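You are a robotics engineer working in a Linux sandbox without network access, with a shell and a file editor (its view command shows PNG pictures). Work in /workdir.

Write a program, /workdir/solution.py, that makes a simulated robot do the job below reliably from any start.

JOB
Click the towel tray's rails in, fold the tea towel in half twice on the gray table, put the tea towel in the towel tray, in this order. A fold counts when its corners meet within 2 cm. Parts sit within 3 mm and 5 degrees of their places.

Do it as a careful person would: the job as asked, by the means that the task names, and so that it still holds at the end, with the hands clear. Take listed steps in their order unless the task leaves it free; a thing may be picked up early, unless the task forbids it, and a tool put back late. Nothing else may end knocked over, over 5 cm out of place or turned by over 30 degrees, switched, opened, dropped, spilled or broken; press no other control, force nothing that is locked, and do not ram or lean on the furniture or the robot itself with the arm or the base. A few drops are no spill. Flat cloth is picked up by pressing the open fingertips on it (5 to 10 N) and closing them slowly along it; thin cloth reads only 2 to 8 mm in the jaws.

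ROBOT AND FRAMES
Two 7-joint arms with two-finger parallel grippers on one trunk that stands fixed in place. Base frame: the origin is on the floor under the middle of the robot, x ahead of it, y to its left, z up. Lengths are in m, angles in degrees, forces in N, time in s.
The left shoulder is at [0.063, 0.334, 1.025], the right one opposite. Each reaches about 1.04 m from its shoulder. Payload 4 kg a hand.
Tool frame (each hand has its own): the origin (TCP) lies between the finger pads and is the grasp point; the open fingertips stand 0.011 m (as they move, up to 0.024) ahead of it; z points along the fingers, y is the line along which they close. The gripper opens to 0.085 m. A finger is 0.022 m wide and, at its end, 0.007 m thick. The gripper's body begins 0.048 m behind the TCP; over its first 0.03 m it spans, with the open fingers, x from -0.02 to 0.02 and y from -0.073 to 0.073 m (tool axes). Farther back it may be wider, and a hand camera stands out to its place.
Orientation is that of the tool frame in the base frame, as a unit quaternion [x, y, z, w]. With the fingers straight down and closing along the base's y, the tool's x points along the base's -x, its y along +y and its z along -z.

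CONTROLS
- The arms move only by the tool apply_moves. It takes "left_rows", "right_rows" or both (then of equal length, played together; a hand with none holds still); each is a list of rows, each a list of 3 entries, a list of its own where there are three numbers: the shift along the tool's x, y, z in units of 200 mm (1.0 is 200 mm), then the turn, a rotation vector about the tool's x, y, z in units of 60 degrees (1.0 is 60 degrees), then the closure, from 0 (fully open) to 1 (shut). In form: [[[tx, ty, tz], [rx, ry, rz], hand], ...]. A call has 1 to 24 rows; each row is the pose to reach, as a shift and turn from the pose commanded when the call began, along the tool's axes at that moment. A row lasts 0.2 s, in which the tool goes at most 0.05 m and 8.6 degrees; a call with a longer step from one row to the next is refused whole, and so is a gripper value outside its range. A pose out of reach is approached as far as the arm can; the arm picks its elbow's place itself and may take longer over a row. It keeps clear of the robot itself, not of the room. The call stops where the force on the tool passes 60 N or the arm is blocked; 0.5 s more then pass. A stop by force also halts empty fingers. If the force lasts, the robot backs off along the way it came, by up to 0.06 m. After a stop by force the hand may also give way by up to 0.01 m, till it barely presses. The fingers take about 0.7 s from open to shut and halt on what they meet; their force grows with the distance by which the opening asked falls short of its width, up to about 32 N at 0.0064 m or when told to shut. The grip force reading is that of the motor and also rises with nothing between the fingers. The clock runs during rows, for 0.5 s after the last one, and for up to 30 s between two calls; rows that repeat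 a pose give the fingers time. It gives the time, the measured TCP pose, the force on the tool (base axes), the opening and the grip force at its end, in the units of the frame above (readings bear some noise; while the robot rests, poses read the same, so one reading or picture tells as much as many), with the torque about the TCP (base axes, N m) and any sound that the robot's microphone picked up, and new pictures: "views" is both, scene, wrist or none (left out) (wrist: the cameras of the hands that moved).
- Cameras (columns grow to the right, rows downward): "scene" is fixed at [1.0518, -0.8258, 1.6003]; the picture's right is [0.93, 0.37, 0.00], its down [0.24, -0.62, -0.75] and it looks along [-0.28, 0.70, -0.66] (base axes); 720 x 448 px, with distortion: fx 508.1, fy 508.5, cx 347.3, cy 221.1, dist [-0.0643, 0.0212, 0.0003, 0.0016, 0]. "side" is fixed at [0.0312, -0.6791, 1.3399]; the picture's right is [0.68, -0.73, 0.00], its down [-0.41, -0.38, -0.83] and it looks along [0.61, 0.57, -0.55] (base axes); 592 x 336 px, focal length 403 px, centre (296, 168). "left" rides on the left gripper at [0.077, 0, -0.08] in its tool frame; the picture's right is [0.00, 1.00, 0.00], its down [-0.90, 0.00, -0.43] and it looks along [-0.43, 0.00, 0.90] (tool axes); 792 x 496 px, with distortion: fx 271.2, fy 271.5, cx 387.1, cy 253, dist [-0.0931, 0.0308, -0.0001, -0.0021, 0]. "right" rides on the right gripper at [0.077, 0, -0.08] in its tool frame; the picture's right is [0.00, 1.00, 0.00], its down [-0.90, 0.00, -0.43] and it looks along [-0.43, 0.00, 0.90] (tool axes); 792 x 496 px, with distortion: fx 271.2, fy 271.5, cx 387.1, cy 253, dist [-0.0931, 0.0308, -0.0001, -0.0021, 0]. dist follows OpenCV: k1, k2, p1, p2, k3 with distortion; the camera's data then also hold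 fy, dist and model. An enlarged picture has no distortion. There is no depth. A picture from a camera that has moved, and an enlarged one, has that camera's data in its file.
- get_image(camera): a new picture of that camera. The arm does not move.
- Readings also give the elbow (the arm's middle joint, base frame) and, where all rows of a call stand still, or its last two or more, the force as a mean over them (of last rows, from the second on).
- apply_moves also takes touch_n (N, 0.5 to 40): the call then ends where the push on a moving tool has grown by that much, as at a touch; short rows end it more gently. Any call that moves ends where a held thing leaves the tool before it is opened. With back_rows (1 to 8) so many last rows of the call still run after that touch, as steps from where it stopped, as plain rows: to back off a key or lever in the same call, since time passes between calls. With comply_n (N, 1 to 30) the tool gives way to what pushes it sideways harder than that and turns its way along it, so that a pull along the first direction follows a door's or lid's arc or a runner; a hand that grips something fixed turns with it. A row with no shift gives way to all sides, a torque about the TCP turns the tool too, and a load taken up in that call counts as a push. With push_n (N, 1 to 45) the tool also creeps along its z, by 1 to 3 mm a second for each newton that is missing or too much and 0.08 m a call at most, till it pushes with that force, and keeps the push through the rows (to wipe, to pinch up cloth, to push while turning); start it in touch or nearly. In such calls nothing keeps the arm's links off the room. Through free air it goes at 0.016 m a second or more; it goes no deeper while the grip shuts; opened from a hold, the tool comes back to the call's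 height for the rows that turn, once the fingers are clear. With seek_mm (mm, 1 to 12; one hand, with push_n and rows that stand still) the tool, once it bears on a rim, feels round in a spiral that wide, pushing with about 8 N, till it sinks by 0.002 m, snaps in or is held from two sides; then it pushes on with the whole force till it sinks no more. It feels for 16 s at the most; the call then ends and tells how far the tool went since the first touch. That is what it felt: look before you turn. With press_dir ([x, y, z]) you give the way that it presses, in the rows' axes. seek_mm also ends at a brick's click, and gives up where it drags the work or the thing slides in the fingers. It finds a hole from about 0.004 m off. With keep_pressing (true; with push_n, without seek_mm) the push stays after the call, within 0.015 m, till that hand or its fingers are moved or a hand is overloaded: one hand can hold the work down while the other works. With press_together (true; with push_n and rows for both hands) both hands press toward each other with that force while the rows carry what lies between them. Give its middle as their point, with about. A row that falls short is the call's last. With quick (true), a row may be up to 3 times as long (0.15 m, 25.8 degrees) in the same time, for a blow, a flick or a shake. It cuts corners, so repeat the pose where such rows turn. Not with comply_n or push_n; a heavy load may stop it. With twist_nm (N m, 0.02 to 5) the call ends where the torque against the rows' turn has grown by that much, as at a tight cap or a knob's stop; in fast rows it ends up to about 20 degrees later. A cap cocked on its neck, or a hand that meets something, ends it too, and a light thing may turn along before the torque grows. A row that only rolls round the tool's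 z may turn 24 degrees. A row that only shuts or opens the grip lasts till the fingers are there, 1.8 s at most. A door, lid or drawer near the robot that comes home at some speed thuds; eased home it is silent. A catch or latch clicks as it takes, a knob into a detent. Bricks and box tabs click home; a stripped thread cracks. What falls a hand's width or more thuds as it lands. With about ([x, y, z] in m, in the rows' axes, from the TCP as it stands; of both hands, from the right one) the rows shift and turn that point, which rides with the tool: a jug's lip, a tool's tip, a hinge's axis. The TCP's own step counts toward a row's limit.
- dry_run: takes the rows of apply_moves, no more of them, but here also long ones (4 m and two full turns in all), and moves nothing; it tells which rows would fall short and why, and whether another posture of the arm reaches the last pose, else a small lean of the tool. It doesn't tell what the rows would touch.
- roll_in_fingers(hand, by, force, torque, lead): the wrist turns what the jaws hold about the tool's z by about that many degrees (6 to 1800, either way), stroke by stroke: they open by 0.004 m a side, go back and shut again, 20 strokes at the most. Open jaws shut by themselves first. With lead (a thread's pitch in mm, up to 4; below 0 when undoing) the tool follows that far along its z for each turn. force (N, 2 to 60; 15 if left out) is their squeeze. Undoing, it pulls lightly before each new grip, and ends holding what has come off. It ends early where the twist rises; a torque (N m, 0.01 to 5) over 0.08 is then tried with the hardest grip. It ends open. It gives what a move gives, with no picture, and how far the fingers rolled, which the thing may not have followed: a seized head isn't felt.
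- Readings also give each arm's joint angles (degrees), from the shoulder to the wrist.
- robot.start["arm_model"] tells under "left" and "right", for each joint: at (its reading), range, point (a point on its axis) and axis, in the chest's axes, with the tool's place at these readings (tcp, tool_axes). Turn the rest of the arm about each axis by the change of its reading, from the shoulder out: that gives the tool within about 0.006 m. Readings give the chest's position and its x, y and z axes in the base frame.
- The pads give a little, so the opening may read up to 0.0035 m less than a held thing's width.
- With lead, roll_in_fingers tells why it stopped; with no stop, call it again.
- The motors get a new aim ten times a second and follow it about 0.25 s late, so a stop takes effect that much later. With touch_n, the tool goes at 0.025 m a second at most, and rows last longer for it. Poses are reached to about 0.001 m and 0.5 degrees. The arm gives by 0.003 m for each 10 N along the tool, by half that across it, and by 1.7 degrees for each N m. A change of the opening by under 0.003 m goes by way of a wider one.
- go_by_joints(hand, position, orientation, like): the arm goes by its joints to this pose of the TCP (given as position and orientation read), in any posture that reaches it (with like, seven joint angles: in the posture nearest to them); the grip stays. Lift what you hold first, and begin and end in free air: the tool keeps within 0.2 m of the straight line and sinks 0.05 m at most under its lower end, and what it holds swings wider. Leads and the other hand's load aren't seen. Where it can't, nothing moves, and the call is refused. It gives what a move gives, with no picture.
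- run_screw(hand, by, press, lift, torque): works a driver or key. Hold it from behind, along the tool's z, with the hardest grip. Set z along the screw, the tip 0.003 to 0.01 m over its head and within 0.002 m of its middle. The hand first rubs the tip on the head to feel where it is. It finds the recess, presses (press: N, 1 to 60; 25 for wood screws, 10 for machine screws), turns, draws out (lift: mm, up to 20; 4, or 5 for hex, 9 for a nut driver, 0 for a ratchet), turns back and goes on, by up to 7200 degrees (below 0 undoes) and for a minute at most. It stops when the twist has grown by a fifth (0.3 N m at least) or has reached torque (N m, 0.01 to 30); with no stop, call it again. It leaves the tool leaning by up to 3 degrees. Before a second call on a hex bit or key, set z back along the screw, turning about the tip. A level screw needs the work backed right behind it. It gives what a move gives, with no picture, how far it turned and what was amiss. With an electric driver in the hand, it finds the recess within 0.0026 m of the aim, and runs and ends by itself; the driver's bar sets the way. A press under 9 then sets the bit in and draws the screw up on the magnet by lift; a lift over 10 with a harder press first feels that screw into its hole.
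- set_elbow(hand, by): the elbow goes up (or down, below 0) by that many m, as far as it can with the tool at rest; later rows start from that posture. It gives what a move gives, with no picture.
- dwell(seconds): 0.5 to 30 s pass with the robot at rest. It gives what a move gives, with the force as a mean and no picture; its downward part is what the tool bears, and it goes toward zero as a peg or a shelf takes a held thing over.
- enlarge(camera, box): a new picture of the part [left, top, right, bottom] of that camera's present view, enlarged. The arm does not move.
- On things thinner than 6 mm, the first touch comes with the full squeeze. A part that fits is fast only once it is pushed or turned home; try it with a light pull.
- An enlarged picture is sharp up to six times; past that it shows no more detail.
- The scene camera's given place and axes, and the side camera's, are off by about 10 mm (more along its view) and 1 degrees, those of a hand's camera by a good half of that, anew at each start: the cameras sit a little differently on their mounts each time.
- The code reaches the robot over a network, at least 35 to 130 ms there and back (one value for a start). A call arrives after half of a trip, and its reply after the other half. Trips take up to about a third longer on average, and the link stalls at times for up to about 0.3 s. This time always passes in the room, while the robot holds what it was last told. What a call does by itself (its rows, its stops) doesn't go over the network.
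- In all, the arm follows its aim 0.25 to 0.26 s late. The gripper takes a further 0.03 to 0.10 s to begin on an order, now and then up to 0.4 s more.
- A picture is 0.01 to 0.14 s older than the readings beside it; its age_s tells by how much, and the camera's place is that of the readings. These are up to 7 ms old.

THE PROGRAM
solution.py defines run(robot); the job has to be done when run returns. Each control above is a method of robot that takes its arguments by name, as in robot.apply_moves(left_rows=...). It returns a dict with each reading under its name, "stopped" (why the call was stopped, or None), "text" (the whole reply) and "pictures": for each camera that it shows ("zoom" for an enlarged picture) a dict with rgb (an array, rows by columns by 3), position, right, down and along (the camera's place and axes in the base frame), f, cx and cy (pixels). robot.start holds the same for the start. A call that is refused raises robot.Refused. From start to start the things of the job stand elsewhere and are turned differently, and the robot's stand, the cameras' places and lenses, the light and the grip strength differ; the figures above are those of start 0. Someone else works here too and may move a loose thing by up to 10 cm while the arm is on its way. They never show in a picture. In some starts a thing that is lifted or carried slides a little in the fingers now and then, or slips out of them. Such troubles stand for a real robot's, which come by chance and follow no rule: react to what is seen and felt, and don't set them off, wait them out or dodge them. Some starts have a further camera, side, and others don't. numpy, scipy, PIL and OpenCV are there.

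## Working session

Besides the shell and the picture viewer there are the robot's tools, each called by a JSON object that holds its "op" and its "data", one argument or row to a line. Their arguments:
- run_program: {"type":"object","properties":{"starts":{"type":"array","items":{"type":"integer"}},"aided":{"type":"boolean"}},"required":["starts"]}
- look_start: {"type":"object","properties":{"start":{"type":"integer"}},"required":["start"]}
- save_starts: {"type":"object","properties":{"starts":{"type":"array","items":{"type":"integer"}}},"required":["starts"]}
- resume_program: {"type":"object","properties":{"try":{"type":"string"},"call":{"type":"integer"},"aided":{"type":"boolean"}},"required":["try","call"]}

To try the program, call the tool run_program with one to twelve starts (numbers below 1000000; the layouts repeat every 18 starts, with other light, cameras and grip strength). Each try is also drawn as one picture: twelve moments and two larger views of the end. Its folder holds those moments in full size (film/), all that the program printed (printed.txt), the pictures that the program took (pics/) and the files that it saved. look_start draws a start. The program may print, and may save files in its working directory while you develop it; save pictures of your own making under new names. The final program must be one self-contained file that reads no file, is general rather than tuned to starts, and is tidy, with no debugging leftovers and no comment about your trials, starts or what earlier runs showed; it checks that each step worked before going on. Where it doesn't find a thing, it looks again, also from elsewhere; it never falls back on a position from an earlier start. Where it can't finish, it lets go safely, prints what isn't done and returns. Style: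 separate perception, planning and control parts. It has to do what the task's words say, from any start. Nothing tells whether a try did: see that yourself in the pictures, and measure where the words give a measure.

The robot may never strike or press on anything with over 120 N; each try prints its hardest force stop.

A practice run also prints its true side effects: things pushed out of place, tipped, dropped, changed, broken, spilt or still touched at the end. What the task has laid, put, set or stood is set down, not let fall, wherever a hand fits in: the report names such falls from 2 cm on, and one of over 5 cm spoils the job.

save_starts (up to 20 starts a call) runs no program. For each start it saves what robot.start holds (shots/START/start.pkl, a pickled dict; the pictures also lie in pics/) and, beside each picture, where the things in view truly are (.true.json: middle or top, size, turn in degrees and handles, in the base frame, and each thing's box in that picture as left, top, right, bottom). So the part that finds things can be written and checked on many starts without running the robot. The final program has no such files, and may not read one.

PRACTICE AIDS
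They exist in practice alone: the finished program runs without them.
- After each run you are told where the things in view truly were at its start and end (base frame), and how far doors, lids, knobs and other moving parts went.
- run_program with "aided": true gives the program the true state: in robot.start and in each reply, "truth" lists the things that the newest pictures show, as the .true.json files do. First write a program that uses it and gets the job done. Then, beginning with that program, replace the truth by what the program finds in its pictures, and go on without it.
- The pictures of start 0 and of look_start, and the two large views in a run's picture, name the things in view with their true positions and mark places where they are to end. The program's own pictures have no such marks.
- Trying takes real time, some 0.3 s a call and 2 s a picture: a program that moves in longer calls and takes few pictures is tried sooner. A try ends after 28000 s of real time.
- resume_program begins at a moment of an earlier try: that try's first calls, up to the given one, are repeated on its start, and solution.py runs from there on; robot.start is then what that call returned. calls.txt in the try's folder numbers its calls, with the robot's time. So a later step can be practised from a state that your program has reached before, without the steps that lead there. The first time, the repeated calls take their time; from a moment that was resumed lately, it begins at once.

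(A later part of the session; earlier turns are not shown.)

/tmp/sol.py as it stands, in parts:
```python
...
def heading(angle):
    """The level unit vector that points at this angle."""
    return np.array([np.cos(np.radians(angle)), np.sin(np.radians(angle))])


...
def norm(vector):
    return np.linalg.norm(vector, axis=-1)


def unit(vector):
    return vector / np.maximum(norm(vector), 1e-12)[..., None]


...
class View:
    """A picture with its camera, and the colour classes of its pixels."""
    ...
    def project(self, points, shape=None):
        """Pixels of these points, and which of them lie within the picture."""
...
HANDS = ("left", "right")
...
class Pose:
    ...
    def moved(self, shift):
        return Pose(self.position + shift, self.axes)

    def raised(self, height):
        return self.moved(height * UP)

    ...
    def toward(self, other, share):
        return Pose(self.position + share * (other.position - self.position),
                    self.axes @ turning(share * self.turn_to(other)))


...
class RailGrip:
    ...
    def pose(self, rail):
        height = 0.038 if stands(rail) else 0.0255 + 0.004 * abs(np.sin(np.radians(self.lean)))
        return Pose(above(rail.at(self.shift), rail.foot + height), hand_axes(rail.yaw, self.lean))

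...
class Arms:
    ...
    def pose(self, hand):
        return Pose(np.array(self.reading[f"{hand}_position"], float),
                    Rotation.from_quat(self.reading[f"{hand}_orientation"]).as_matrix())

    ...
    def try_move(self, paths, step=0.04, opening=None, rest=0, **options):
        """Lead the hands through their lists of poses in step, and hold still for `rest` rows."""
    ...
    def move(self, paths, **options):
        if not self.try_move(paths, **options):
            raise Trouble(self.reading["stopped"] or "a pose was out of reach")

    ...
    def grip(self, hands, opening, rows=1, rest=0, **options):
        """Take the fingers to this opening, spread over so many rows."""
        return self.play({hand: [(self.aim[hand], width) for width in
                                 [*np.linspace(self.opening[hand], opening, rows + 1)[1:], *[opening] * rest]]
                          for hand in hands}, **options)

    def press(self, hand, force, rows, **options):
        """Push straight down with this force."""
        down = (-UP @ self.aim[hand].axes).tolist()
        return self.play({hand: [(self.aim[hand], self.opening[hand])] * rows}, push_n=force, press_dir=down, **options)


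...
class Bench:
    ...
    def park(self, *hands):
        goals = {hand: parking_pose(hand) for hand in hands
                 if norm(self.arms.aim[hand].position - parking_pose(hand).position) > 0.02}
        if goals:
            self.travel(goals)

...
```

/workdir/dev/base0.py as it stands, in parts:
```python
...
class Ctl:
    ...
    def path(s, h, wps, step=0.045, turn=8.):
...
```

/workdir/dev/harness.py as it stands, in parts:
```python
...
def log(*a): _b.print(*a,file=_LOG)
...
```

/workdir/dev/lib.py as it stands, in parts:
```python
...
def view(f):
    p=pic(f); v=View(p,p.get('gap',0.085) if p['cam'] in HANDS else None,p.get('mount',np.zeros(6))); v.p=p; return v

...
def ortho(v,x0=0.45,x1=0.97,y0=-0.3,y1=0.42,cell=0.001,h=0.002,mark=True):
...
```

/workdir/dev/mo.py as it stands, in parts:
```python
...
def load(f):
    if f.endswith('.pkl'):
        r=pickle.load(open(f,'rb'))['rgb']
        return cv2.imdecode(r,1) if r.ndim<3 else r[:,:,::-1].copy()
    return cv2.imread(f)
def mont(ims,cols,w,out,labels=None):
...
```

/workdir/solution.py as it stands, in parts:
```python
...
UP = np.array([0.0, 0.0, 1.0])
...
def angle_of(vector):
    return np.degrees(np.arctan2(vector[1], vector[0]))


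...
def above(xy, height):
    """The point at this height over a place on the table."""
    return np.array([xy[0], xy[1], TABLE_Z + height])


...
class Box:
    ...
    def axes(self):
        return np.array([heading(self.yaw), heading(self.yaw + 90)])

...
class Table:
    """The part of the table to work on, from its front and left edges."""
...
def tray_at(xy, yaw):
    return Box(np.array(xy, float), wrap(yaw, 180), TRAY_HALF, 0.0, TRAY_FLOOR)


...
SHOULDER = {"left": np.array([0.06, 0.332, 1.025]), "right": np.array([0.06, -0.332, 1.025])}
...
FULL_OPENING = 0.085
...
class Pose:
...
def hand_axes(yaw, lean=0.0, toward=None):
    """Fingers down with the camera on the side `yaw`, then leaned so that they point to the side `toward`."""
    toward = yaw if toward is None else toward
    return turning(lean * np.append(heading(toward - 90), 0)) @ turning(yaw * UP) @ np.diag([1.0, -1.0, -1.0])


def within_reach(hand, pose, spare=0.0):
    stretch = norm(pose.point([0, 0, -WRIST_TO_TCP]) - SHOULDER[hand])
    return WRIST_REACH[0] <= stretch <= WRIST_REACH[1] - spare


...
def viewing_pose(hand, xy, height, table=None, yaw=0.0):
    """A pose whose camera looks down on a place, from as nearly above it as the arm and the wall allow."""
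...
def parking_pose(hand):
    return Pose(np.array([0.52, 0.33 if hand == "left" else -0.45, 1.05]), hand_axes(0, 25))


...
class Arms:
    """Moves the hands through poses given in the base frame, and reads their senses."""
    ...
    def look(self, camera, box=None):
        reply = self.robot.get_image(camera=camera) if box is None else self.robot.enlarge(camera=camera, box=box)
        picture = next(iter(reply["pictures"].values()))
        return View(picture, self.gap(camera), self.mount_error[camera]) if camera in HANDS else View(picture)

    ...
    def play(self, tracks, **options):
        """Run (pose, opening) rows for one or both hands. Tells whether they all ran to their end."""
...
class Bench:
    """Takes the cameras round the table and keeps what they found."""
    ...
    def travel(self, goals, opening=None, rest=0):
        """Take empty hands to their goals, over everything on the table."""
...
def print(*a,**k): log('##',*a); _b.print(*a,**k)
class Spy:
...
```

View /workdir/v/m.png

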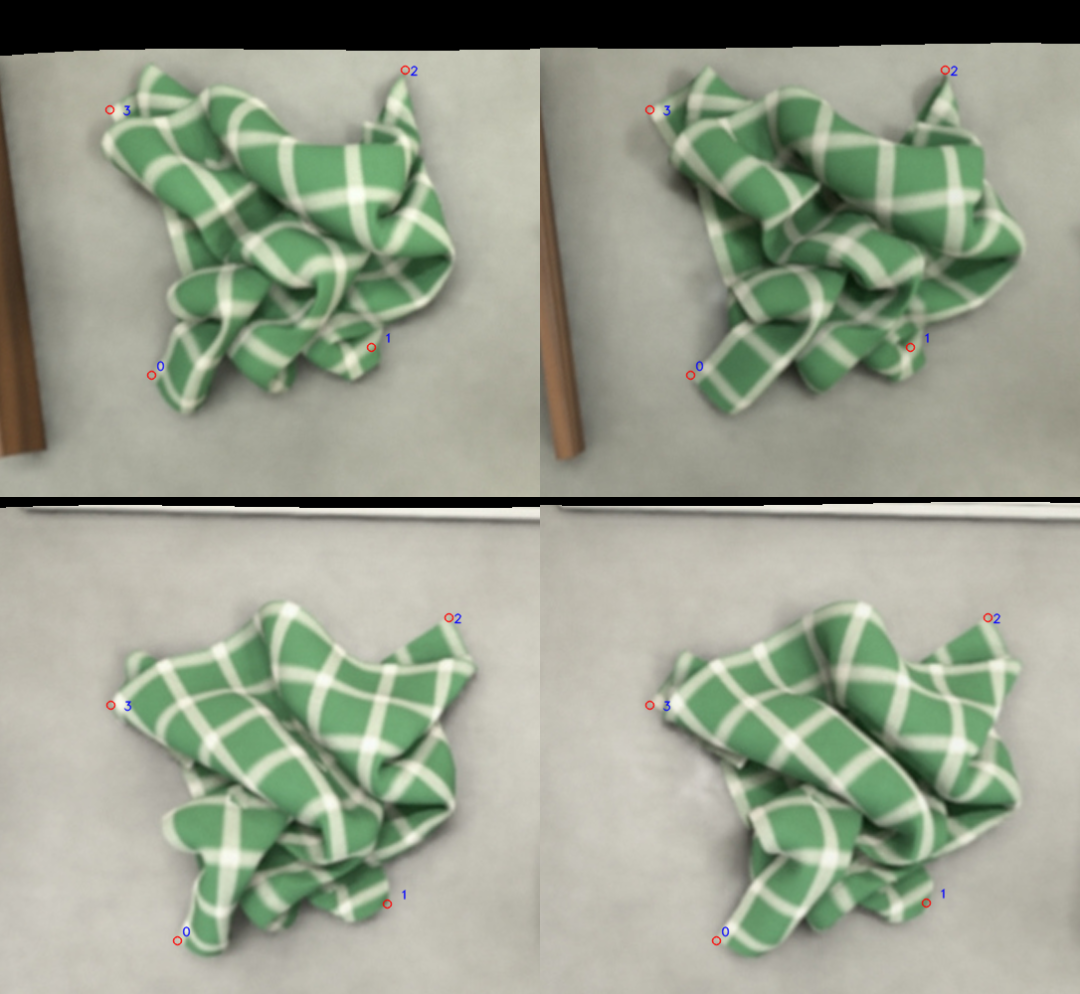

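```bash
cd /workdir && python - <<'E'
import pickle
for s in (0,6): print(pickle.load(open(f'runs/010_start{s}/state.pkl','rb')))
E
cat > dev/tw.py <<'E'
def setup(robot,state):
    import pickle
    robot=Spy(robot); a=Arms(robot); b=Bench(a)
    m,t,tr=pickle.loads(bytes.fromhex(state))
    a.mount_error=m; b.table=Table(*t); b.tray=tray_at(*tr)
    return robot,a,b
def corners(robot):
    return np.array([x for x in robot.truth if x['name']=='tea towel'][0]['own_corners'])
def tip_len(opening): return 0.024-0.013*(opening/FULL_OPENING)**2.3
def tip_pose(xy,h,axes,opening=0.0):
    low=-np.clip(axes[2,0]*8,-1,1)*0.011
    return Pose(above(xy,h)-axes@[low,0,tip_len(opening)],axes)
def lean_axes(hand,xys,yaw=None,h=0.06,least=0):
    out=angle_of(np.mean(xys,axis=0)-SHOULDER[hand][:2]); yaw=out if yaw is None else yaw
    for lean in range(least,56,2):
        ax=hand_axes(yaw,lean)
        if all(within_reach(hand,tip_pose(xy,z,ax),0.005) for xy in xys for z in (0,h)): break
    return ax
def top(b,y=0.1,x=0.68,h=0.36):
    b.travel({'right':parking_pose('right'),'left':viewing_pose('left',np.array([x,y]),h)},opening=FULL_OPENING,rest=3)
    return b.arms.look('left')
def push(a,tracks,n):
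    h=next(iter(tracks))
    return a.play(tracks,push_n=n,press_dir=(-UP@a.aim[h].axes).tolist())
E
cat > mkt <<'E'
#!/bin/bash
# mkt RUNDIR < test code : towel test with the state of that run
cd /workdir; (cat dev/tw.py; echo "STATE='$(xxd -p runs/$1/state.pkl | tr -d '\n')'"; cat) | ./mk
E
chmod +x mkt; which xxd; grep -n "push_n" runs/006_start6/solution.py | head; grep -n "push_n" runs/006_start6/calls.txt | cut -c1-200 | head -3
```

```text
({'left': array([-1.21714799e-03,  8.49563496e-04,  5.20798481e-03, -6.37912088e-01,
        8.50676050e-01,  6.38237555e-01]), 'right': array([-0.00236464, -0.00229297,  0.00530946,  0.22637549,  0.34101306,
        0.60923474])}, (np.float64(0.496), np.float64(0.47)), (array([ 0.70607296, -0.35255271]), np.float64(-0.8030772468297571)))
({'left': array([ 4.88576916e-04, -1.50015413e-04, -1.19830498e-02,  2.41061180e-01,
        3.78467391e-01,  2.77521665e-01]), 'right': array([ 1.09163809e-05, -3.98824165e-03, -1.70208059e-02, -7.88004035e-02,
        1.56204071e-01,  4.60936079e-01])}, (np.float64(0.496), np.float64(0.5760000000000001)), (array([ 0.70920535, -0.35039088]), np.float64(0.8651316423222646)))
72:        c.move(**{h:[(None,)]*5+[(None,None,g) for g in np.linspace(0.5,1,8)]},push_n=6,press_dir=d)which: no xxd in (/usr/local/sbin:/usr/local/bin:/usr/sbin:/usr/bin:/sbin:/bin)
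```

```bash
cd /workdir && cat > mkt <<'E'
#!/bin/bash
# mkt RUNDIR < test code : towel test with the state of that run
cd /workdir; (cat dev/tw.py; python -c "print('STATE=%r'%open('runs/$1/state.pkl','rb').read().hex())"; cat) | ./mk
E
cat >> dev/tw.py <<'E'
def drag2(b,moves,n=4,step=0.012,opening=0.0):
    a=b.arms; yaw={h:angle_of(np.mean(m,axis=0)-SHOULDER[h][:2]) for h,m in moves.items()}
    for lean in range(0,56,2):
        ax={h:hand_axes(yaw[h],lean) for h in moves}
        if all(within_reach(h,tip_pose(xy,z,ax[h]),0.005) for h,m in moves.items() for xy in m for z in (0,0.06)): break
    log('lean',lean)
    b.travel({h:tip_pose(m[0],0.05,ax[h]) for h,m in moves.items()},opening=opening)
    a.move({h:[tip_pose(m[0],0.008,ax[h])] for h,m in moves.items()},step=0.012)
    cnt=int(min(19,max(norm(m[1]-m[0]) for m in moves.values())/step+1))
    push(a,{h:[(a.aim[h].moved(np.append(m[1]-m[0],0)*s),opening) for s in [0]*5+list(np.arange(1,cnt+1)/cnt)] for h,m in moves.items()},n)
    a.move({h:[a.aim[h].raised(0.04)] for h in moves})
E
./mkt 010_start0 <<'E'
def run(robot):
    robot,a,b=setup(robot,STATE)
    top(b); c=corners(robot)[:,:2]
    def ins(c,i,d=0.018): return c[i]+d*unit(c.mean(0)-c[i])
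    drag2(b,{'left':(ins(c,3),np.array([0.86,0.33])),'right':(ins(c,2),np.array([0.86,-0.13]))})
    top(b); c=corners(robot)[:,:2]
    drag2(b,{'left':(ins(c,0),np.array([0.54,0.33])),'right':(ins(c,1),np.array([0.54,-0.13]))})
    top(b); c=corners(robot)[:,:2]
    drag2(b,{'left':(ins(c,3,.03),ins(c,3,-0.01)),'right':(ins(c,1,.03),ins(c,1,-0.01))})
    top(b); c=corners(robot)[:,:2]
    drag2(b,{'left':(ins(c,0,.03),ins(c,0,-0.01)),'right':(ins(c,2,.03),ins(c,2,-0.01))})
    top(b)
E
```

```text
(no output)
```

{"op": "resume_program", "data": {
  "try": "010_start0",
  "call": 234,
  "aided": true
}}

```text
start 0: the program ran to its end; ended at 508 s after 26 calls; force stops 0; side effects: none; picture: runs/011_start0/film.png
truly, at the start (base frame, m): long rail middle [0.654, 0.44, 0.757], turned 83.0 degrees; long rail middle [0.771, 0.302, 0.757], turned -82.0 degrees; short rail middle [0.769, 0.366, 0.757], turned 4.0 degrees; short rail middle [0.687, -0.14, 0.757], turned 24.0 degrees; tea towel middle [0.777, 0.104, 0.758], its own corners [[0.686, 0.204, 0.741], [0.706, 0.049, 0.741], [0.901, 0.025, 0.742], [0.873, 0.233, 0.742]], 23% lying open; gray table top [0.845, 0.025, 0.74], turned -90.0 degrees; towel tray top [0.71, -0.35, 0.749], turned -90.0 degrees; door lever middle [0.339, 0.622, 1.021], turned to -0.0 degrees (shut 0.0, open 40.0)
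truly, at the end (base frame, m): long rail middle [0.709, -0.227, 0.766], turned -91.0 degrees; long rail middle [0.706, -0.477, 0.766], turned -91.0 degrees; short rail middle [0.857, -0.354, 0.766], turned 89.0 degrees; short rail middle [0.557, -0.35, 0.766], turned 89.0 degrees; tea towel middle [0.673, 0.052, 0.743], its own corners [[0.535, 0.311, 0.741], [0.525, -0.156, 0.741], [0.795, -0.214, 0.743], [0.862, 0.253, 0.741]], 89% lying open; gray table top [0.845, 0.025, 0.74], turned -90.0 degrees; towel tray top [0.707, -0.352, 0.749], turned -91.0 degrees; towel tray middle [0.707, -0.352, 0.747], turned -91.0 degrees
truly, parts that move: door lever turns from 0 (shut) to 40 (open) degrees: -0 at the start, -0 to -0 on the way, -0 at the end
```

```bash
cd /workdir && cat > sh <<'E'
#!/usr/bin/env python
# sh RUN [cols width] [numbers...] : ortho montage of top views
import sys; sys.path.insert(0,'/workdir/dev')
from lib import *
fs=sorted(glob.glob(f'/workdir/runs/{sys.argv[1]}/p*.pkl'))
if len(sys.argv)>4: fs=[f for f in fs if str(int(f.split('/p')[-1].split('_')[0])) in sys.argv[4:]]
ims=[]
for f in fs:
    v=view(f); ims.append(ortho(v) if v.p['cam'] in HANDS and v.axes[2,2]<-0.9 and v.origin[2]>0.95 else v.p['rgb'][:,:,::-1].copy())
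mo.mont(ims,int(sys.argv[2]),int(sys.argv[3]),'/workdir/v/m.png',[f.split('/')[-1][:-4] for f in fs])
E
chmod +x sh; mv sh show; ./show 011_start0 3 480; sed 's/ J\[[^]]*\]//g' runs/011_start0/log.txt | cut -c1-200 | grep "push\|towel\|lean"
```

```text
2 get_image left towel [[0.686, 0.204, 0.741], [0.706, 0.049, 0.741], [0.901, 0.025, 0.742], [0.873, 0.233, 0.742]] open 0.23 top 0.801 
lean 38
5 t=459/500 {'push_n': 4} L [0.8553,0.3288,0.7668] F[0.4,-0.8,5.3] g0.0 | R [0.8559,-0.1319,0.7655] F[1.6,0.8,3.7] g0.0 
8 get_image left towel [[0.673, 0.212, 0.741], [0.706, 0.047, 0.741], [0.895, -0.011, 0.741], [0.87, 0.343, 0.742]] open 0.34 top 0.8 
lean 12
11 t=477/545 {'push_n': 4} L [0.5441,0.3306,0.7656] F[-0.5,-0.4,0.7] g0.0 | R [0.5453,-0.128,0.7677] F[0.0,0.7,3.1] g0.0 
14 get_image left towel [[0.515, 0.294, 0.741], [0.539, -0.152, 0.741], [0.742, -0.19, 0.741], [0.846, 0.244, 0.741]] open 0.83 top 0.782 
lean 18
17 t=490/570 {'push_n': 4} L [0.8562,0.2503,0.7673] F[-1.1,1.2,4.6] g0.0 | R [0.5374,-0.1591,0.7675] F[0.8,-0.7,2.3] g0.0002 
20 get_image left towel [[0.545, 0.288, 0.741], [0.52, -0.168, 0.741], [0.782, -0.18, 0.746], [0.871, 0.272, 0.741]] open 0.86 top 0.765 
lean 8
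23 t=503/591 {'push_n': 4} L [0.548,0.2971,0.7668] F[1.2,-1.0,3.6] g0.0 | R [0.7929,-0.1844,0.7676] F[-1.8,1.4,4.4] g0.0002 
26 get_image left towel [[0.535, 0.311, 0.741], [0.525, -0.156, 0.741], [0.795, -0.214, 0.743], [0.862, 0.253, 0.741]] open 0.89 top 0.765 
```

View /workdir/v/m.png

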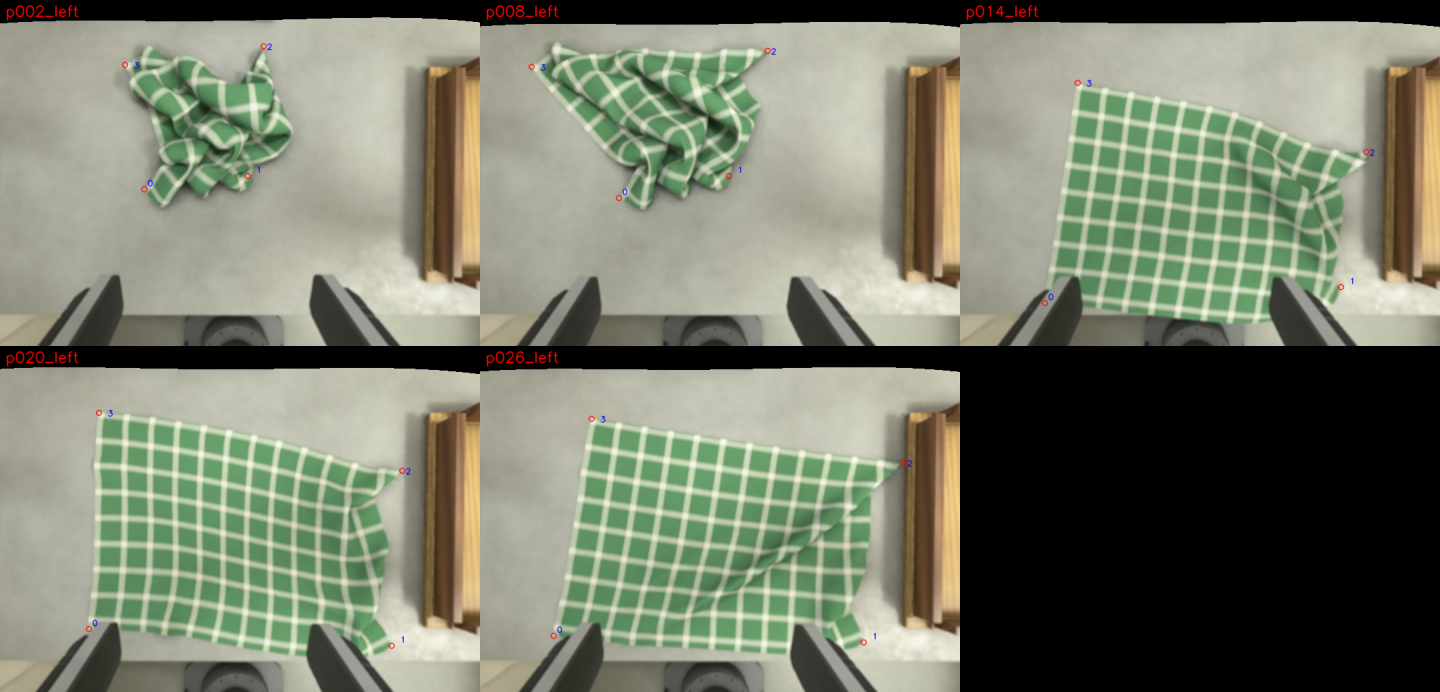

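```bash
cd /workdir && cat >> dev/tw.py <<'E'
def hold(b,h,xy,n=8,least=0):
    a=b.arms; ax=lean_axes(h,[xy],least=least)
    b.travel({h:tip_pose(xy,0.05,ax)},opening=0.0)
    a.move({h:[tip_pose(xy,0.008,ax)]},step=0.012)
    a.press(h,n,rows=6,keep_pressing=True)
def rise(a,*hs,d=0.05): a.move({h:[a.aim[h].raised(d)] for h in hs},step=0.02)
def ins(c,i,d=0.018): return c[i]+d*unit(c.mean(0)-c[i])
E
sed -i 's/def top(b,y=0.1,x=0.68,h=0.36)/def top(b,y=0.08,x=0.64,h=0.36)/' dev/tw.py
./mkt 010_start0 <<'E'
def run(robot):
    robot,a,b=setup(robot,STATE)
    top(b); c=corners(robot)[:,:2]
    b.park('left')
    hold(b,'right',c[1]+[0.008,0.02])
    drag2(b,{'left':(c[2]+[-0.008,0.03],np.array([0.865,-0.14]))},n=5)
    rise(a,'right')
    top(b); c=corners(robot)[:,:2]
    drag2(b,{'left':(ins(c,3,.02),np.array([0.86,0.31]))})
    top(b); c=corners(robot)[:,:2]
    robot.enlarge(camera='left',box=[420,0,620,125])
    robot.enlarge(camera='left',box=[440,180,640,305])
E
```

```text
(no output)
```

{"op": "resume_program", "data": {
  "try": "011_start0",
  "call": 260,
  "aided": true
}}

```text
start 0: the program ran to its end; ended at 553 s after 21 calls; force stops 0; side effects: none; picture: runs/012_start0/film.png
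truly, at the start (base frame, m): long rail middle [0.654, 0.44, 0.757], turned 83.0 degrees; long rail middle [0.771, 0.302, 0.757], turned -82.0 degrees; short rail middle [0.769, 0.366, 0.757], turned 4.0 degrees; short rail middle [0.687, -0.14, 0.757], turned 24.0 degrees; tea towel middle [0.777, 0.104, 0.758], its own corners [[0.686, 0.204, 0.741], [0.706, 0.049, 0.741], [0.901, 0.025, 0.742], [0.873, 0.233, 0.742]], 23% lying open; gray table top [0.845, 0.025, 0.74], turned -90.0 degrees; towel tray top [0.71, -0.35, 0.749], turned -90.0 degrees; door lever middle [0.339, 0.622, 1.021], turned to -0.0 degrees (shut 0.0, open 40.0)
truly, at the end (base frame, m): long rail middle [0.709, -0.227, 0.766], turned -91.0 degrees; long rail middle [0.706, -0.477, 0.766], turned -91.0 degrees; short rail middle [0.857, -0.354, 0.766], turned 89.0 degrees; short rail middle [0.557, -0.35, 0.766], turned 89.0 degrees; tea towel middle [0.71, 0.087, 0.741], its own corners [[0.536, 0.322, 0.741], [0.55, -0.152, 0.741], [0.877, -0.148, 0.744], [0.87, 0.326, 0.741]], 99% lying open; gray table top [0.845, 0.025, 0.74], turned -90.0 degrees; towel tray top [0.707, -0.352, 0.749], turned -91.0 degrees; towel tray middle [0.707, -0.352, 0.747], turned -91.0 degrees
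truly, parts that move: door lever turns from 0 (shut) to 40 (open) degrees: -0 at the start, -0 to -0 on the way, -0 at the end
```

```bash
cd /workdir && sed -i "s/and v.origin\[2\]>0.95 else/and v.origin[2]>0.95 and v.p['f']<400 else/" show; ./show 012_start0 2 640 13 19 20 21; cat > lg <<'E'
#!/bin/bash
sed 's/ J\[[^]]*\]//g; s/, /,/g' /workdir/runs/$1/log.txt | cut -c1-${3:-210} | grep "${2:-.}"
E
chmod +x lg; ./lg 012_start0 "push\|towel\|lean"
```

```text
2 get_image left towel [[0.535,0.311,0.741],[0.525,-0.156,0.741],[0.795,-0.214,0.743],[0.862,0.253,0.741]] open 0.89 top 0.765 
6 t=521/140 {'push_n': 8,'keep_pressing': True} R [0.5339,-0.139,0.7653] F[-1.9,-0.5,8.5] g0.0 
lean 44
9 t=531/173 {'push_n': 5} L [0.8574,-0.1367,0.7659] F[-4.4,-0.6,5.6] g0.0003 
13 get_image left towel [[0.529,0.296,0.741],[0.525,-0.168,0.741],[0.845,-0.189,0.744],[0.862,0.264,0.741]] open 0.93 top 0.761 
lean 18
16 t=546/204 {'push_n': 4} L [0.8647,0.312,0.7676] F[-1.1,-1.3,3.4] g0.0 
19 get_image left towel [[0.536,0.322,0.741],[0.55,-0.152,0.741],[0.877,-0.148,0.744],[0.87,0.326,0.741]] open 0.99 top 0.746 
```

View /workdir/v/m.png

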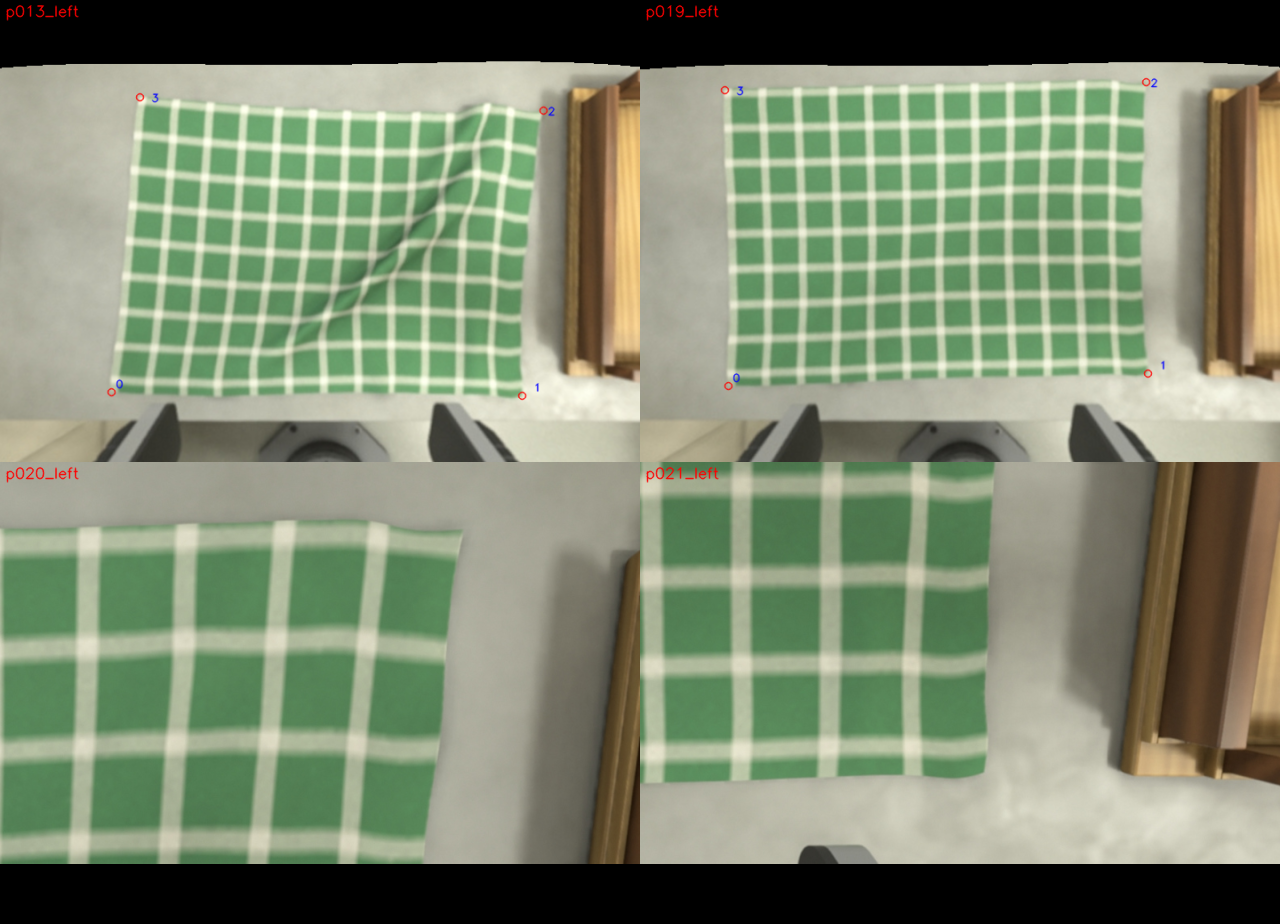

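```bash
cd /workdir && cat >> dev/tw.py <<'E'
def zoom(robot,cam,xyz,half=0.12):
    v=View(robot.start['pictures'][cam]) if cam in robot.start.get('pictures',{}) and cam not in HANDS else None
    if v is None:
        if cam not in _CAMS: _CAMS[cam]=View(next(iter(robot._r.get_image(camera=cam)['pictures'].values()))); robot.n+=1
        v=_CAMS[cam]
    p,_=v.project(np.array(xyz,float)); r=v.matrix[0,0]*half/norm(np.array(xyz)-v.origin); H,W=v.hue.shape
    robot.enlarge(camera=cam,box=[int(max(0,p[0]-r)),int(max(0,p[1]-r*.7)),int(min(W,p[0]+r)),int(min(H,p[1]+r*.7))])
_CAMS={}
def pinch(b,spec,n=6,rows=8):
    # spec: hand -> (xy, axes, opening)
    a=b.arms
    for h,(xy,ax,op) in spec.items(): a.opening[h]=op
    b.travel({h:tip_pose(xy,0.05,ax,op) for h,(xy,ax,op) in spec.items()})
    a.move({h:[tip_pose(xy,0.01,ax,op)] for h,(xy,ax,op) in spec.items()},step=0.012,rest=1)
    for h,(xy,ax,op) in spec.items():
        push(a,{h:[(a.aim[h],w) for w in [op]*6+list(np.linspace(op,0,rows+1)[1:])+[0,0]]},n)
def arc(p,q,ax0,ax1,peak,end=0.008,n=12):
    out=[]
    for s in np.linspace(0,1,n+1)[1:]:
        t=(1-np.cos(np.pi*s))/2*0.5+0.5*s
        ax=Pose(np.zeros(3),ax0).toward(Pose(np.zeros(3),ax1),t).axes
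        out.append(tip_pose(p+(q-p)*t,peak*np.sin(np.pi*s)+end*s,ax))
    return out
E
./mkt 010_start0 <<'E'
def run(robot):
    robot,a,b=setup(robot,STATE)
    c=np.array([[0.536,0.322],[0.55,-0.152],[0.877,-0.148],[0.87,0.326]])
    off={'left':np.array([0.012,-0.024]),'right':np.array([0.012,0.014])}
    P={'left':c[3]+off['left']*[-1,1],'right':c[2]+off['right']*[-1,1]}
    Q={'left':c[0]+off['left'],'right':c[1]+off['right']}
    ax={h:lean_axes(h,[P[h]],yaw=0) for h in HANDS}
    pinch(b,{h:(P[h],ax[h],0.032) for h in HANDS})
    paths={h:arc(P[h],Q[h],ax[h],hand_axes(0,35),0.12) for h in HANDS}
    a.move({h:paths[h][:2] for h in HANDS},step=0.015)
    a.look('left'); a.look('right')
    a.move({h:paths[h][2:] for h in HANDS},step=0.02)
    a.look('left'); a.look('right')
    for h in HANDS: zoom(robot,'side',above(Q[h],0.02))
    a.grip(HANDS,0.04,rows=5)
    rise(a,*HANDS)
    for h in HANDS: zoom(robot,'side',above(Q[h],0.02))
    top(b)
E
```

```text
(no output)
```

{"op": "resume_program", "data": {
  "try": "012_start0",
  "call": 279,
  "aided": true
}}

```text
start 0: the program crashed; ended at 569 s after 5 calls; force stops 0; side effects: tea towel is still touched; picture: runs/013_start0/film.png
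truly, at the start (base frame, m): long rail middle [0.654, 0.44, 0.757], turned 83.0 degrees; long rail middle [0.771, 0.302, 0.757], turned -82.0 degrees; short rail middle [0.769, 0.366, 0.757], turned 4.0 degrees; short rail middle [0.687, -0.14, 0.757], turned 24.0 degrees; tea towel middle [0.777, 0.104, 0.758], its own corners [[0.686, 0.204, 0.741], [0.706, 0.049, 0.741], [0.901, 0.025, 0.742], [0.873, 0.233, 0.742]], 23% lying open; gray table top [0.845, 0.025, 0.74], turned -90.0 degrees; towel tray top [0.71, -0.35, 0.749], turned -90.0 degrees; door lever middle [0.339, 0.622, 1.021], turned to -0.0 degrees (shut 0.0, open 40.0)
truly, at the end (base frame, m): long rail middle [0.709, -0.227, 0.766], turned -91.0 degrees; long rail middle [0.706, -0.477, 0.766], turned -91.0 degrees; short rail middle [0.857, -0.354, 0.766], turned 89.0 degrees; short rail middle [0.557, -0.35, 0.766], turned 89.0 degrees; tea towel middle [0.716, 0.099, 0.742], its own corners [[0.537, 0.329, 0.741], [0.564, -0.143, 0.741], [0.894, -0.127, 0.743], [0.862, 0.309, 0.744]], 97% lying open; gray table top [0.845, 0.025, 0.74], turned -90.0 degrees; towel tray top [0.707, -0.352, 0.749], turned -91.0 degrees; towel tray leaflet middle [1.05, 0.214, 0.873], turned -93.0 degrees; towel tray middle [0.707, -0.352, 0.747], turned -91.0 degrees
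truly, parts that move: door lever turns from 0 (shut) to 40 (open) degrees: -0 at the start, -0 to -0 on the way, -0 at the end
Traceback (most recent call last):
  File "solution.py", line 1114, in run
    a.move({h:paths[h][:2] for h in HANDS},step=0.015)
    ~~~~~~^^^^^^^^^^^^^^^^^^^^^^^^^^^^^^^^^^^^^^^^^^^^
  File "solution.py", line 681, in move
    raise Trouble(self.reading["stopped"] or "a pose was out of reach")
<run_path>.Trouble: stopped in row 4 (right hand): the held thing left the tool; the commanded pose is now the measured one
```

```bash
cd /workdir && ./show 013_start0 3 480; ./lg 013_start0 "push\|towel\|lean\|stop"
```

```text
3 t=564/117 {'push_n': 6} L [0.8626,0.2996,0.7675] F[-1.0,-1.0,6.0] g0.0025 
4 t=568/130 {'push_n': 6} R [0.8684,-0.1322,0.7675] F[-0.6,0.5,6.3] g0.0003 
5 t=569/134  L [0.851,0.302,0.7786] F[0.8,0.0,-0.5] g0.0025 | R [0.8549,-0.1347,0.7781] F[-0.2,-1.1,1.0] g0.0003 ['stopped in row 4 (right hand): the held thing left the tool; the commanded pose is now the meas
Traceback (most recent call last):
  File "/workdir/./show", line 10, in <module>
    mo.mont(ims,int(sys.argv[2]),int(sys.argv[3]),'/workdir/v/m.png',[f.split('/')[-1][:-4] for f in fs])
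    ~~~~~~~^^^^^^^^^^^^^^^^^^^^^^^^^^^^^^^^^^^^^^^^^^^^^^^^^^^^^^^^^^^^^^^^^^^^^^^^^^^^^^^^^^^^^^^^^^^^^^
  File "/workdir/dev/mo.py", line 13, in mont
    h=max(r.shape[0] for r in rs)
ValueError: max() iterable argument is empty
```

View /workdir/v/m.png

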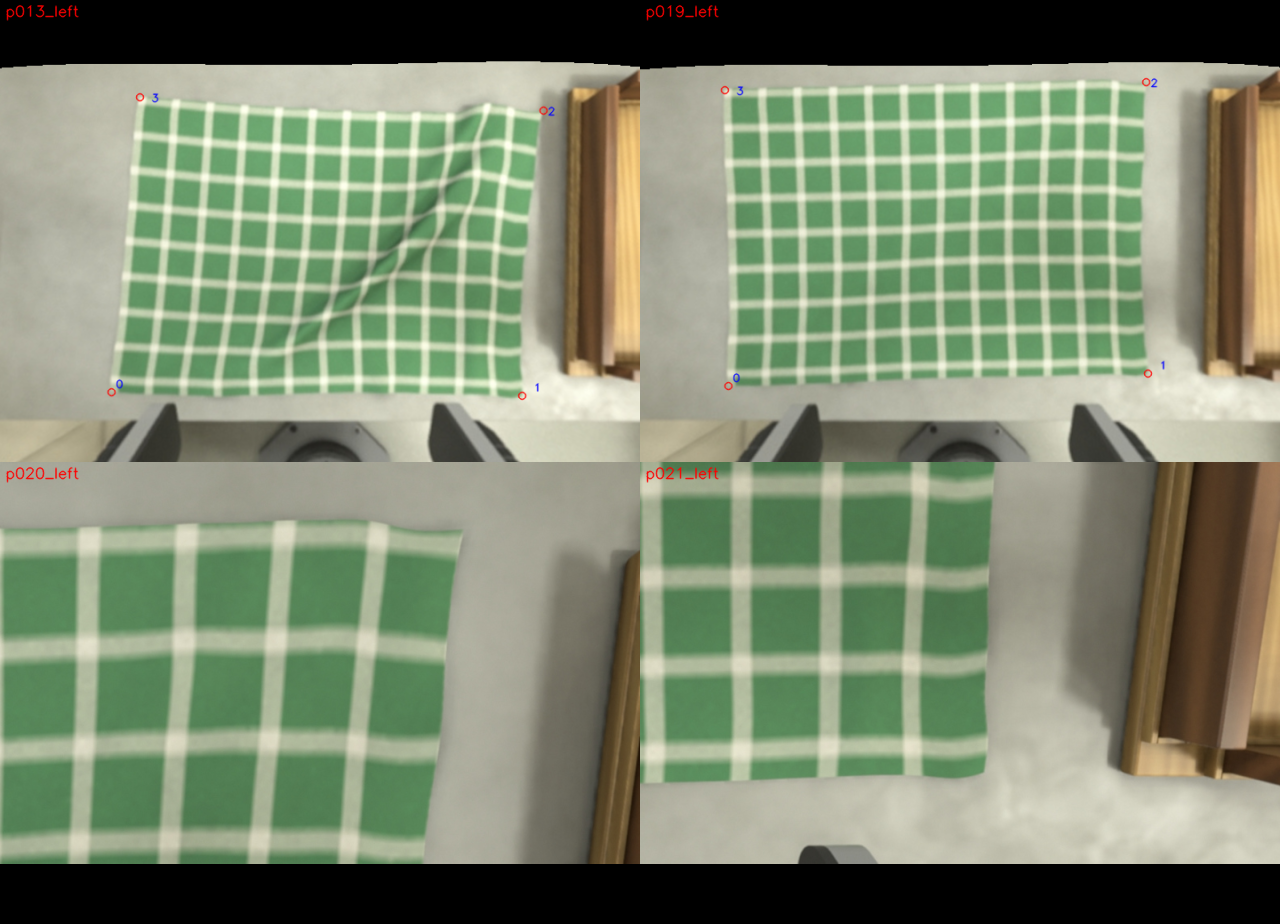

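```bash
cd /workdir && cat >> dev/tw.py <<'E'
def pinch(b,spec,n=6,rows=8):
    # spec: hand -> (xy, axes, opening, final xy)
    a=b.arms
    for h,(xy,ax,op,e) in spec.items(): a.opening[h]=op
    b.travel({h:tip_pose(xy,0.05,ax,op) for h,(xy,ax,op,e) in spec.items()})
    a.move({h:[tip_pose(xy,0.012,ax,op)] for h,(xy,ax,op,e) in spec.items()},step=0.012,rest=1)
    for h,(xy,ax,op,e) in spec.items():
        push(a,{h:[(a.aim[h].moved(np.append(e-xy,0)*(1-w/op)),w) for w in [op]*6+list(np.linspace(op,0,rows+1)[1:])+[0,0]]},n)
E
./mkt 010_start0 <<'E'
def run(robot):
    robot,a,b=setup(robot,STATE)
    c=np.array([[0.536,0.322],[0.55,-0.152],[0.877,-0.148],[0.87,0.326]])
    off={'left':np.array([0.012,-0.024]),'right':np.array([0.012,0.014])}
    inn={'left':np.array([0,-0.016]),'right':np.array([0,0.016])}
    P={'left':c[3]+off['left']*[-1,1],'right':c[2]+off['right']*[-1,1]}
    Q={'left':c[0]+off['left'],'right':c[1]+off['right']}
    ax={h:lean_axes(h,[P[h]],yaw=0) for h in HANDS}
    pinch(b,{h:(P[h],ax[h],0.032,P[h]+inn[h]) for h in HANDS})
    paths={h:arc(P[h]+inn[h],Q[h]+inn[h],ax[h],hand_axes(0,35),0.12) for h in HANDS}
    a.try_move({h:paths[h][:2] for h in HANDS},step=0.015)
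    a.look('left'); a.look('right')
    a.move({h:paths[h][2:] for h in HANDS},step=0.02)
    a.look('left'); a.look('right')
    for h in HANDS: zoom(robot,'side',above(Q[h],0.02))
    a.grip(HANDS,0.04,rows=5)
    rise(a,*HANDS)
    for h in HANDS: zoom(robot,'side',above(Q[h],0.02))
    top(b)
E
```

```text
(no output)
```

{"op": "resume_program", "data": {
  "try": "012_start0",
  "call": 279,
  "aided": true
}}

```text
start 0: the program ran to its end; ended at 582 s after 19 calls; force stops 0; side effects: none; picture: runs/014_start0/film.png
truly, at the start (base frame, m): long rail middle [0.654, 0.44, 0.757], turned 83.0 degrees; long rail middle [0.771, 0.302, 0.757], turned -82.0 degrees; short rail middle [0.769, 0.366, 0.757], turned 4.0 degrees; short rail middle [0.687, -0.14, 0.757], turned 24.0 degrees; tea towel middle [0.777, 0.104, 0.758], its own corners [[0.686, 0.204, 0.741], [0.706, 0.049, 0.741], [0.901, 0.025, 0.742], [0.873, 0.233, 0.742]], 23% lying open; gray table top [0.845, 0.025, 0.74], turned -90.0 degrees; towel tray top [0.71, -0.35, 0.749], turned -90.0 degrees; door lever middle [0.339, 0.622, 1.021], turned to -0.0 degrees (shut 0.0, open 40.0)
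truly, at the end (base frame, m): long rail middle [0.709, -0.227, 0.766], turned -91.0 degrees; long rail middle [0.706, -0.477, 0.766], turned -91.0 degrees; short rail middle [0.857, -0.354, 0.766], turned 89.0 degrees; short rail middle [0.557, -0.35, 0.766], turned 89.0 degrees; tea towel middle [0.607, 0.094, 0.742], its own corners [[0.511, 0.323, 0.741], [0.561, -0.143, 0.741], [0.583, -0.131, 0.768], [0.564, 0.292, 0.746]], 46% lying open; gray table top [0.845, 0.025, 0.74], turned -90.0 degrees; towel tray top [0.707, -0.352, 0.749], turned -91.0 degrees; towel tray middle [0.707, -0.352, 0.747], turned -91.0 degrees
truly, parts that move: door lever turns from 0 (shut) to 40 (open) degrees: -0 at the start, -0 to -0 on the way, -0 at the end
```

```bash
cd /workdir && rm v/m.png; ./show 014_start0 3 480; ./lg 014_start0 "push\|towel\|lean\|stop"
```

```text
3 t=562/18 {'push_n': 6} L [0.8637,0.286,0.7677] F[-0.7,1.2,7.5] g0.0023 
4 t=566/32 {'push_n': 6} R [0.8689,-0.1183,0.7676] F[0.7,-1.1,7.0] g0.002 
6 get_image left towel [[0.54,0.323,0.741],[0.564,-0.151,0.741],[0.834,-0.117,0.809],[0.831,0.293,0.786]] open 0.86 top 0.81 
7 get_image right towel [[0.54,0.323,0.741],[0.564,-0.151,0.741],[0.834,-0.117,0.809],[0.831,0.293,0.785]] open 0.86 top 0.809 
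9 get_image left towel [[0.511,0.323,0.741],[0.565,-0.142,0.741],[0.565,-0.12,0.757],[0.561,0.293,0.743]] open 0.46 top 0.761 
10 get_image right towel [[0.511,0.323,0.741],[0.565,-0.142,0.741],[0.565,-0.12,0.757],[0.561,0.293,0.743]] open 0.46 top 0.762 
16 enlarge side towel [[0.511,0.323,0.741],[0.561,-0.143,0.741],[0.583,-0.131,0.768],[0.564,0.292,0.746]] open 0.46 top 0.769 
```

View /workdir/v/m.png

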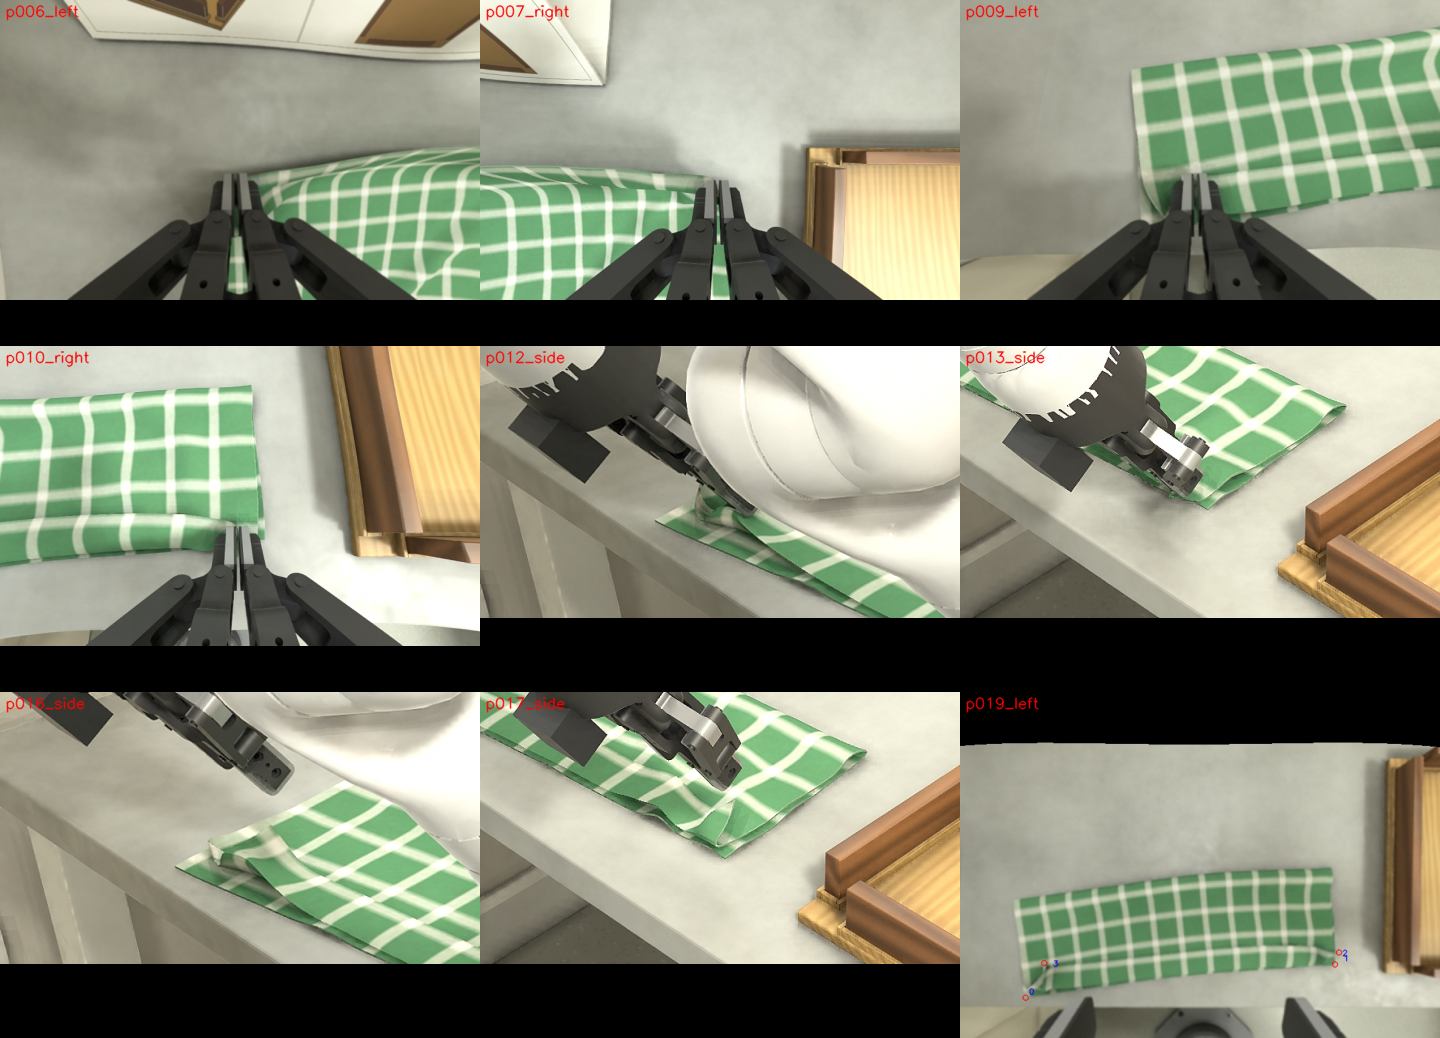

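```bash
cd /workdir && cat >> dev/tw.py <<'E'
def tent(p,q,y0,y1,l0,l1,end=0.006,n=12,bulge=0.15,slack=0.0):
    out=[]; R=norm(q-p)/2
    for s in np.linspace(0,1,n+1)[1:]:
        z=(R-slack)*((1-bulge)*(1-abs(2*s-1))+bulge*np.sqrt(1-(2*s-1)**2))
        t=np.clip((s-0.1)/0.8,0,1)
        out.append(tip_pose(p+(q-p)*s,z+end*s,hand_axes(y0+(y1-y0)*t,l0+(l1-l0)*t)))
    return out
def release(a,outs,op=0.03,wipe=0.04):
    a.play({h:[(a.aim[h].moved(np.append(u,0)*w/2),w) for w in np.linspace(0,op,6)[1:]]+[(a.aim[h].moved(np.append(u,0)*(op/2+w)),op) for w in np.linspace(0,wipe,7)] for h,u in outs.items()})
    rise(a,*outs)
E
./mkt 010_start0 <<'E'
def run(robot):
    robot,a,b=setup(robot,STATE)
    c=np.array([[0.536,0.322],[0.55,-0.152],[0.877,-0.148],[0.87,0.326]])
    d={'left':0.03,'right':0.038}; u0={'left':heading(225),'right':heading(135)}; u1={'left':heading(135),'right':heading(225)}
    C={'left':c[3],'right':c[2]}; T={'left':c[0],'right':c[1]}; y0={'left':-45,'right':45}
    G={h:C[h]+d[h]*u0[h] for h in HANDS}; Q={h:T[h]-d[h]*u1[h] for h in HANDS}
    pinch(b,{h:(G[h]-u0[h]*(d[h]+.003)/2,hand_axes(y0[h],26),d[h]+.003,G[h]) for h in HANDS})
    paths={h:tent(G[h],Q[h],y0[h],3*y0[h],26,0) for h in HANDS}
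    a.try_move({h:paths[h][:6] for h in HANDS},step=0.015)
    for h in HANDS: zoom(robot,'side',a.pose(h).position)
    a.move({h:paths[h][6:] for h in HANDS},step=0.015)
    for h in HANDS: zoom(robot,'side',above(Q[h],0.02),0.08)
    release(a,u1)
    for h in HANDS: zoom(robot,'side',above(Q[h],0.02),0.08)
    top(b)
E
```

```text
(no output)
```

{"op": "resume_program", "data": {
  "try": "012_start0",
  "call": 279,
  "aided": true
}}

```text
start 0: the program ran to its end; ended at 586 s after 18 calls; force stops 0; side effects: none; picture: runs/015_start0/film.png
truly, at the start (base frame, m): long rail middle [0.654, 0.44, 0.757], turned 83.0 degrees; long rail middle [0.771, 0.302, 0.757], turned -82.0 degrees; short rail middle [0.769, 0.366, 0.757], turned 4.0 degrees; short rail middle [0.687, -0.14, 0.757], turned 24.0 degrees; tea towel middle [0.777, 0.104, 0.758], its own corners [[0.686, 0.204, 0.741], [0.706, 0.049, 0.741], [0.901, 0.025, 0.742], [0.873, 0.233, 0.742]], 23% lying open; gray table top [0.845, 0.025, 0.74], turned -90.0 degrees; towel tray top [0.71, -0.35, 0.749], turned -90.0 degrees; door lever middle [0.339, 0.622, 1.021], turned to -0.0 degrees (shut 0.0, open 40.0)
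truly, at the end (base frame, m): long rail middle [0.709, -0.227, 0.766], turned -91.0 degrees; long rail middle [0.706, -0.477, 0.766], turned -91.0 degrees; short rail middle [0.857, -0.354, 0.766], turned 89.0 degrees; short rail middle [0.557, -0.35, 0.766], turned 89.0 degrees; tea towel middle [0.604, 0.053, 0.743], its own corners [[0.534, 0.293, 0.741], [0.517, -0.174, 0.741], [0.523, -0.151, 0.743], [0.545, 0.277, 0.754]], 48% lying open; gray table top [0.845, 0.025, 0.74], turned -90.0 degrees; towel tray top [0.707, -0.352, 0.749], turned -91.0 degrees; towel tray middle [0.707, -0.352, 0.747], turned -91.0 degrees
truly, parts that move: door lever turns from 0 (shut) to 40 (open) degrees: -0 at the start, -0 to -0 on the way, -0 at the end
```

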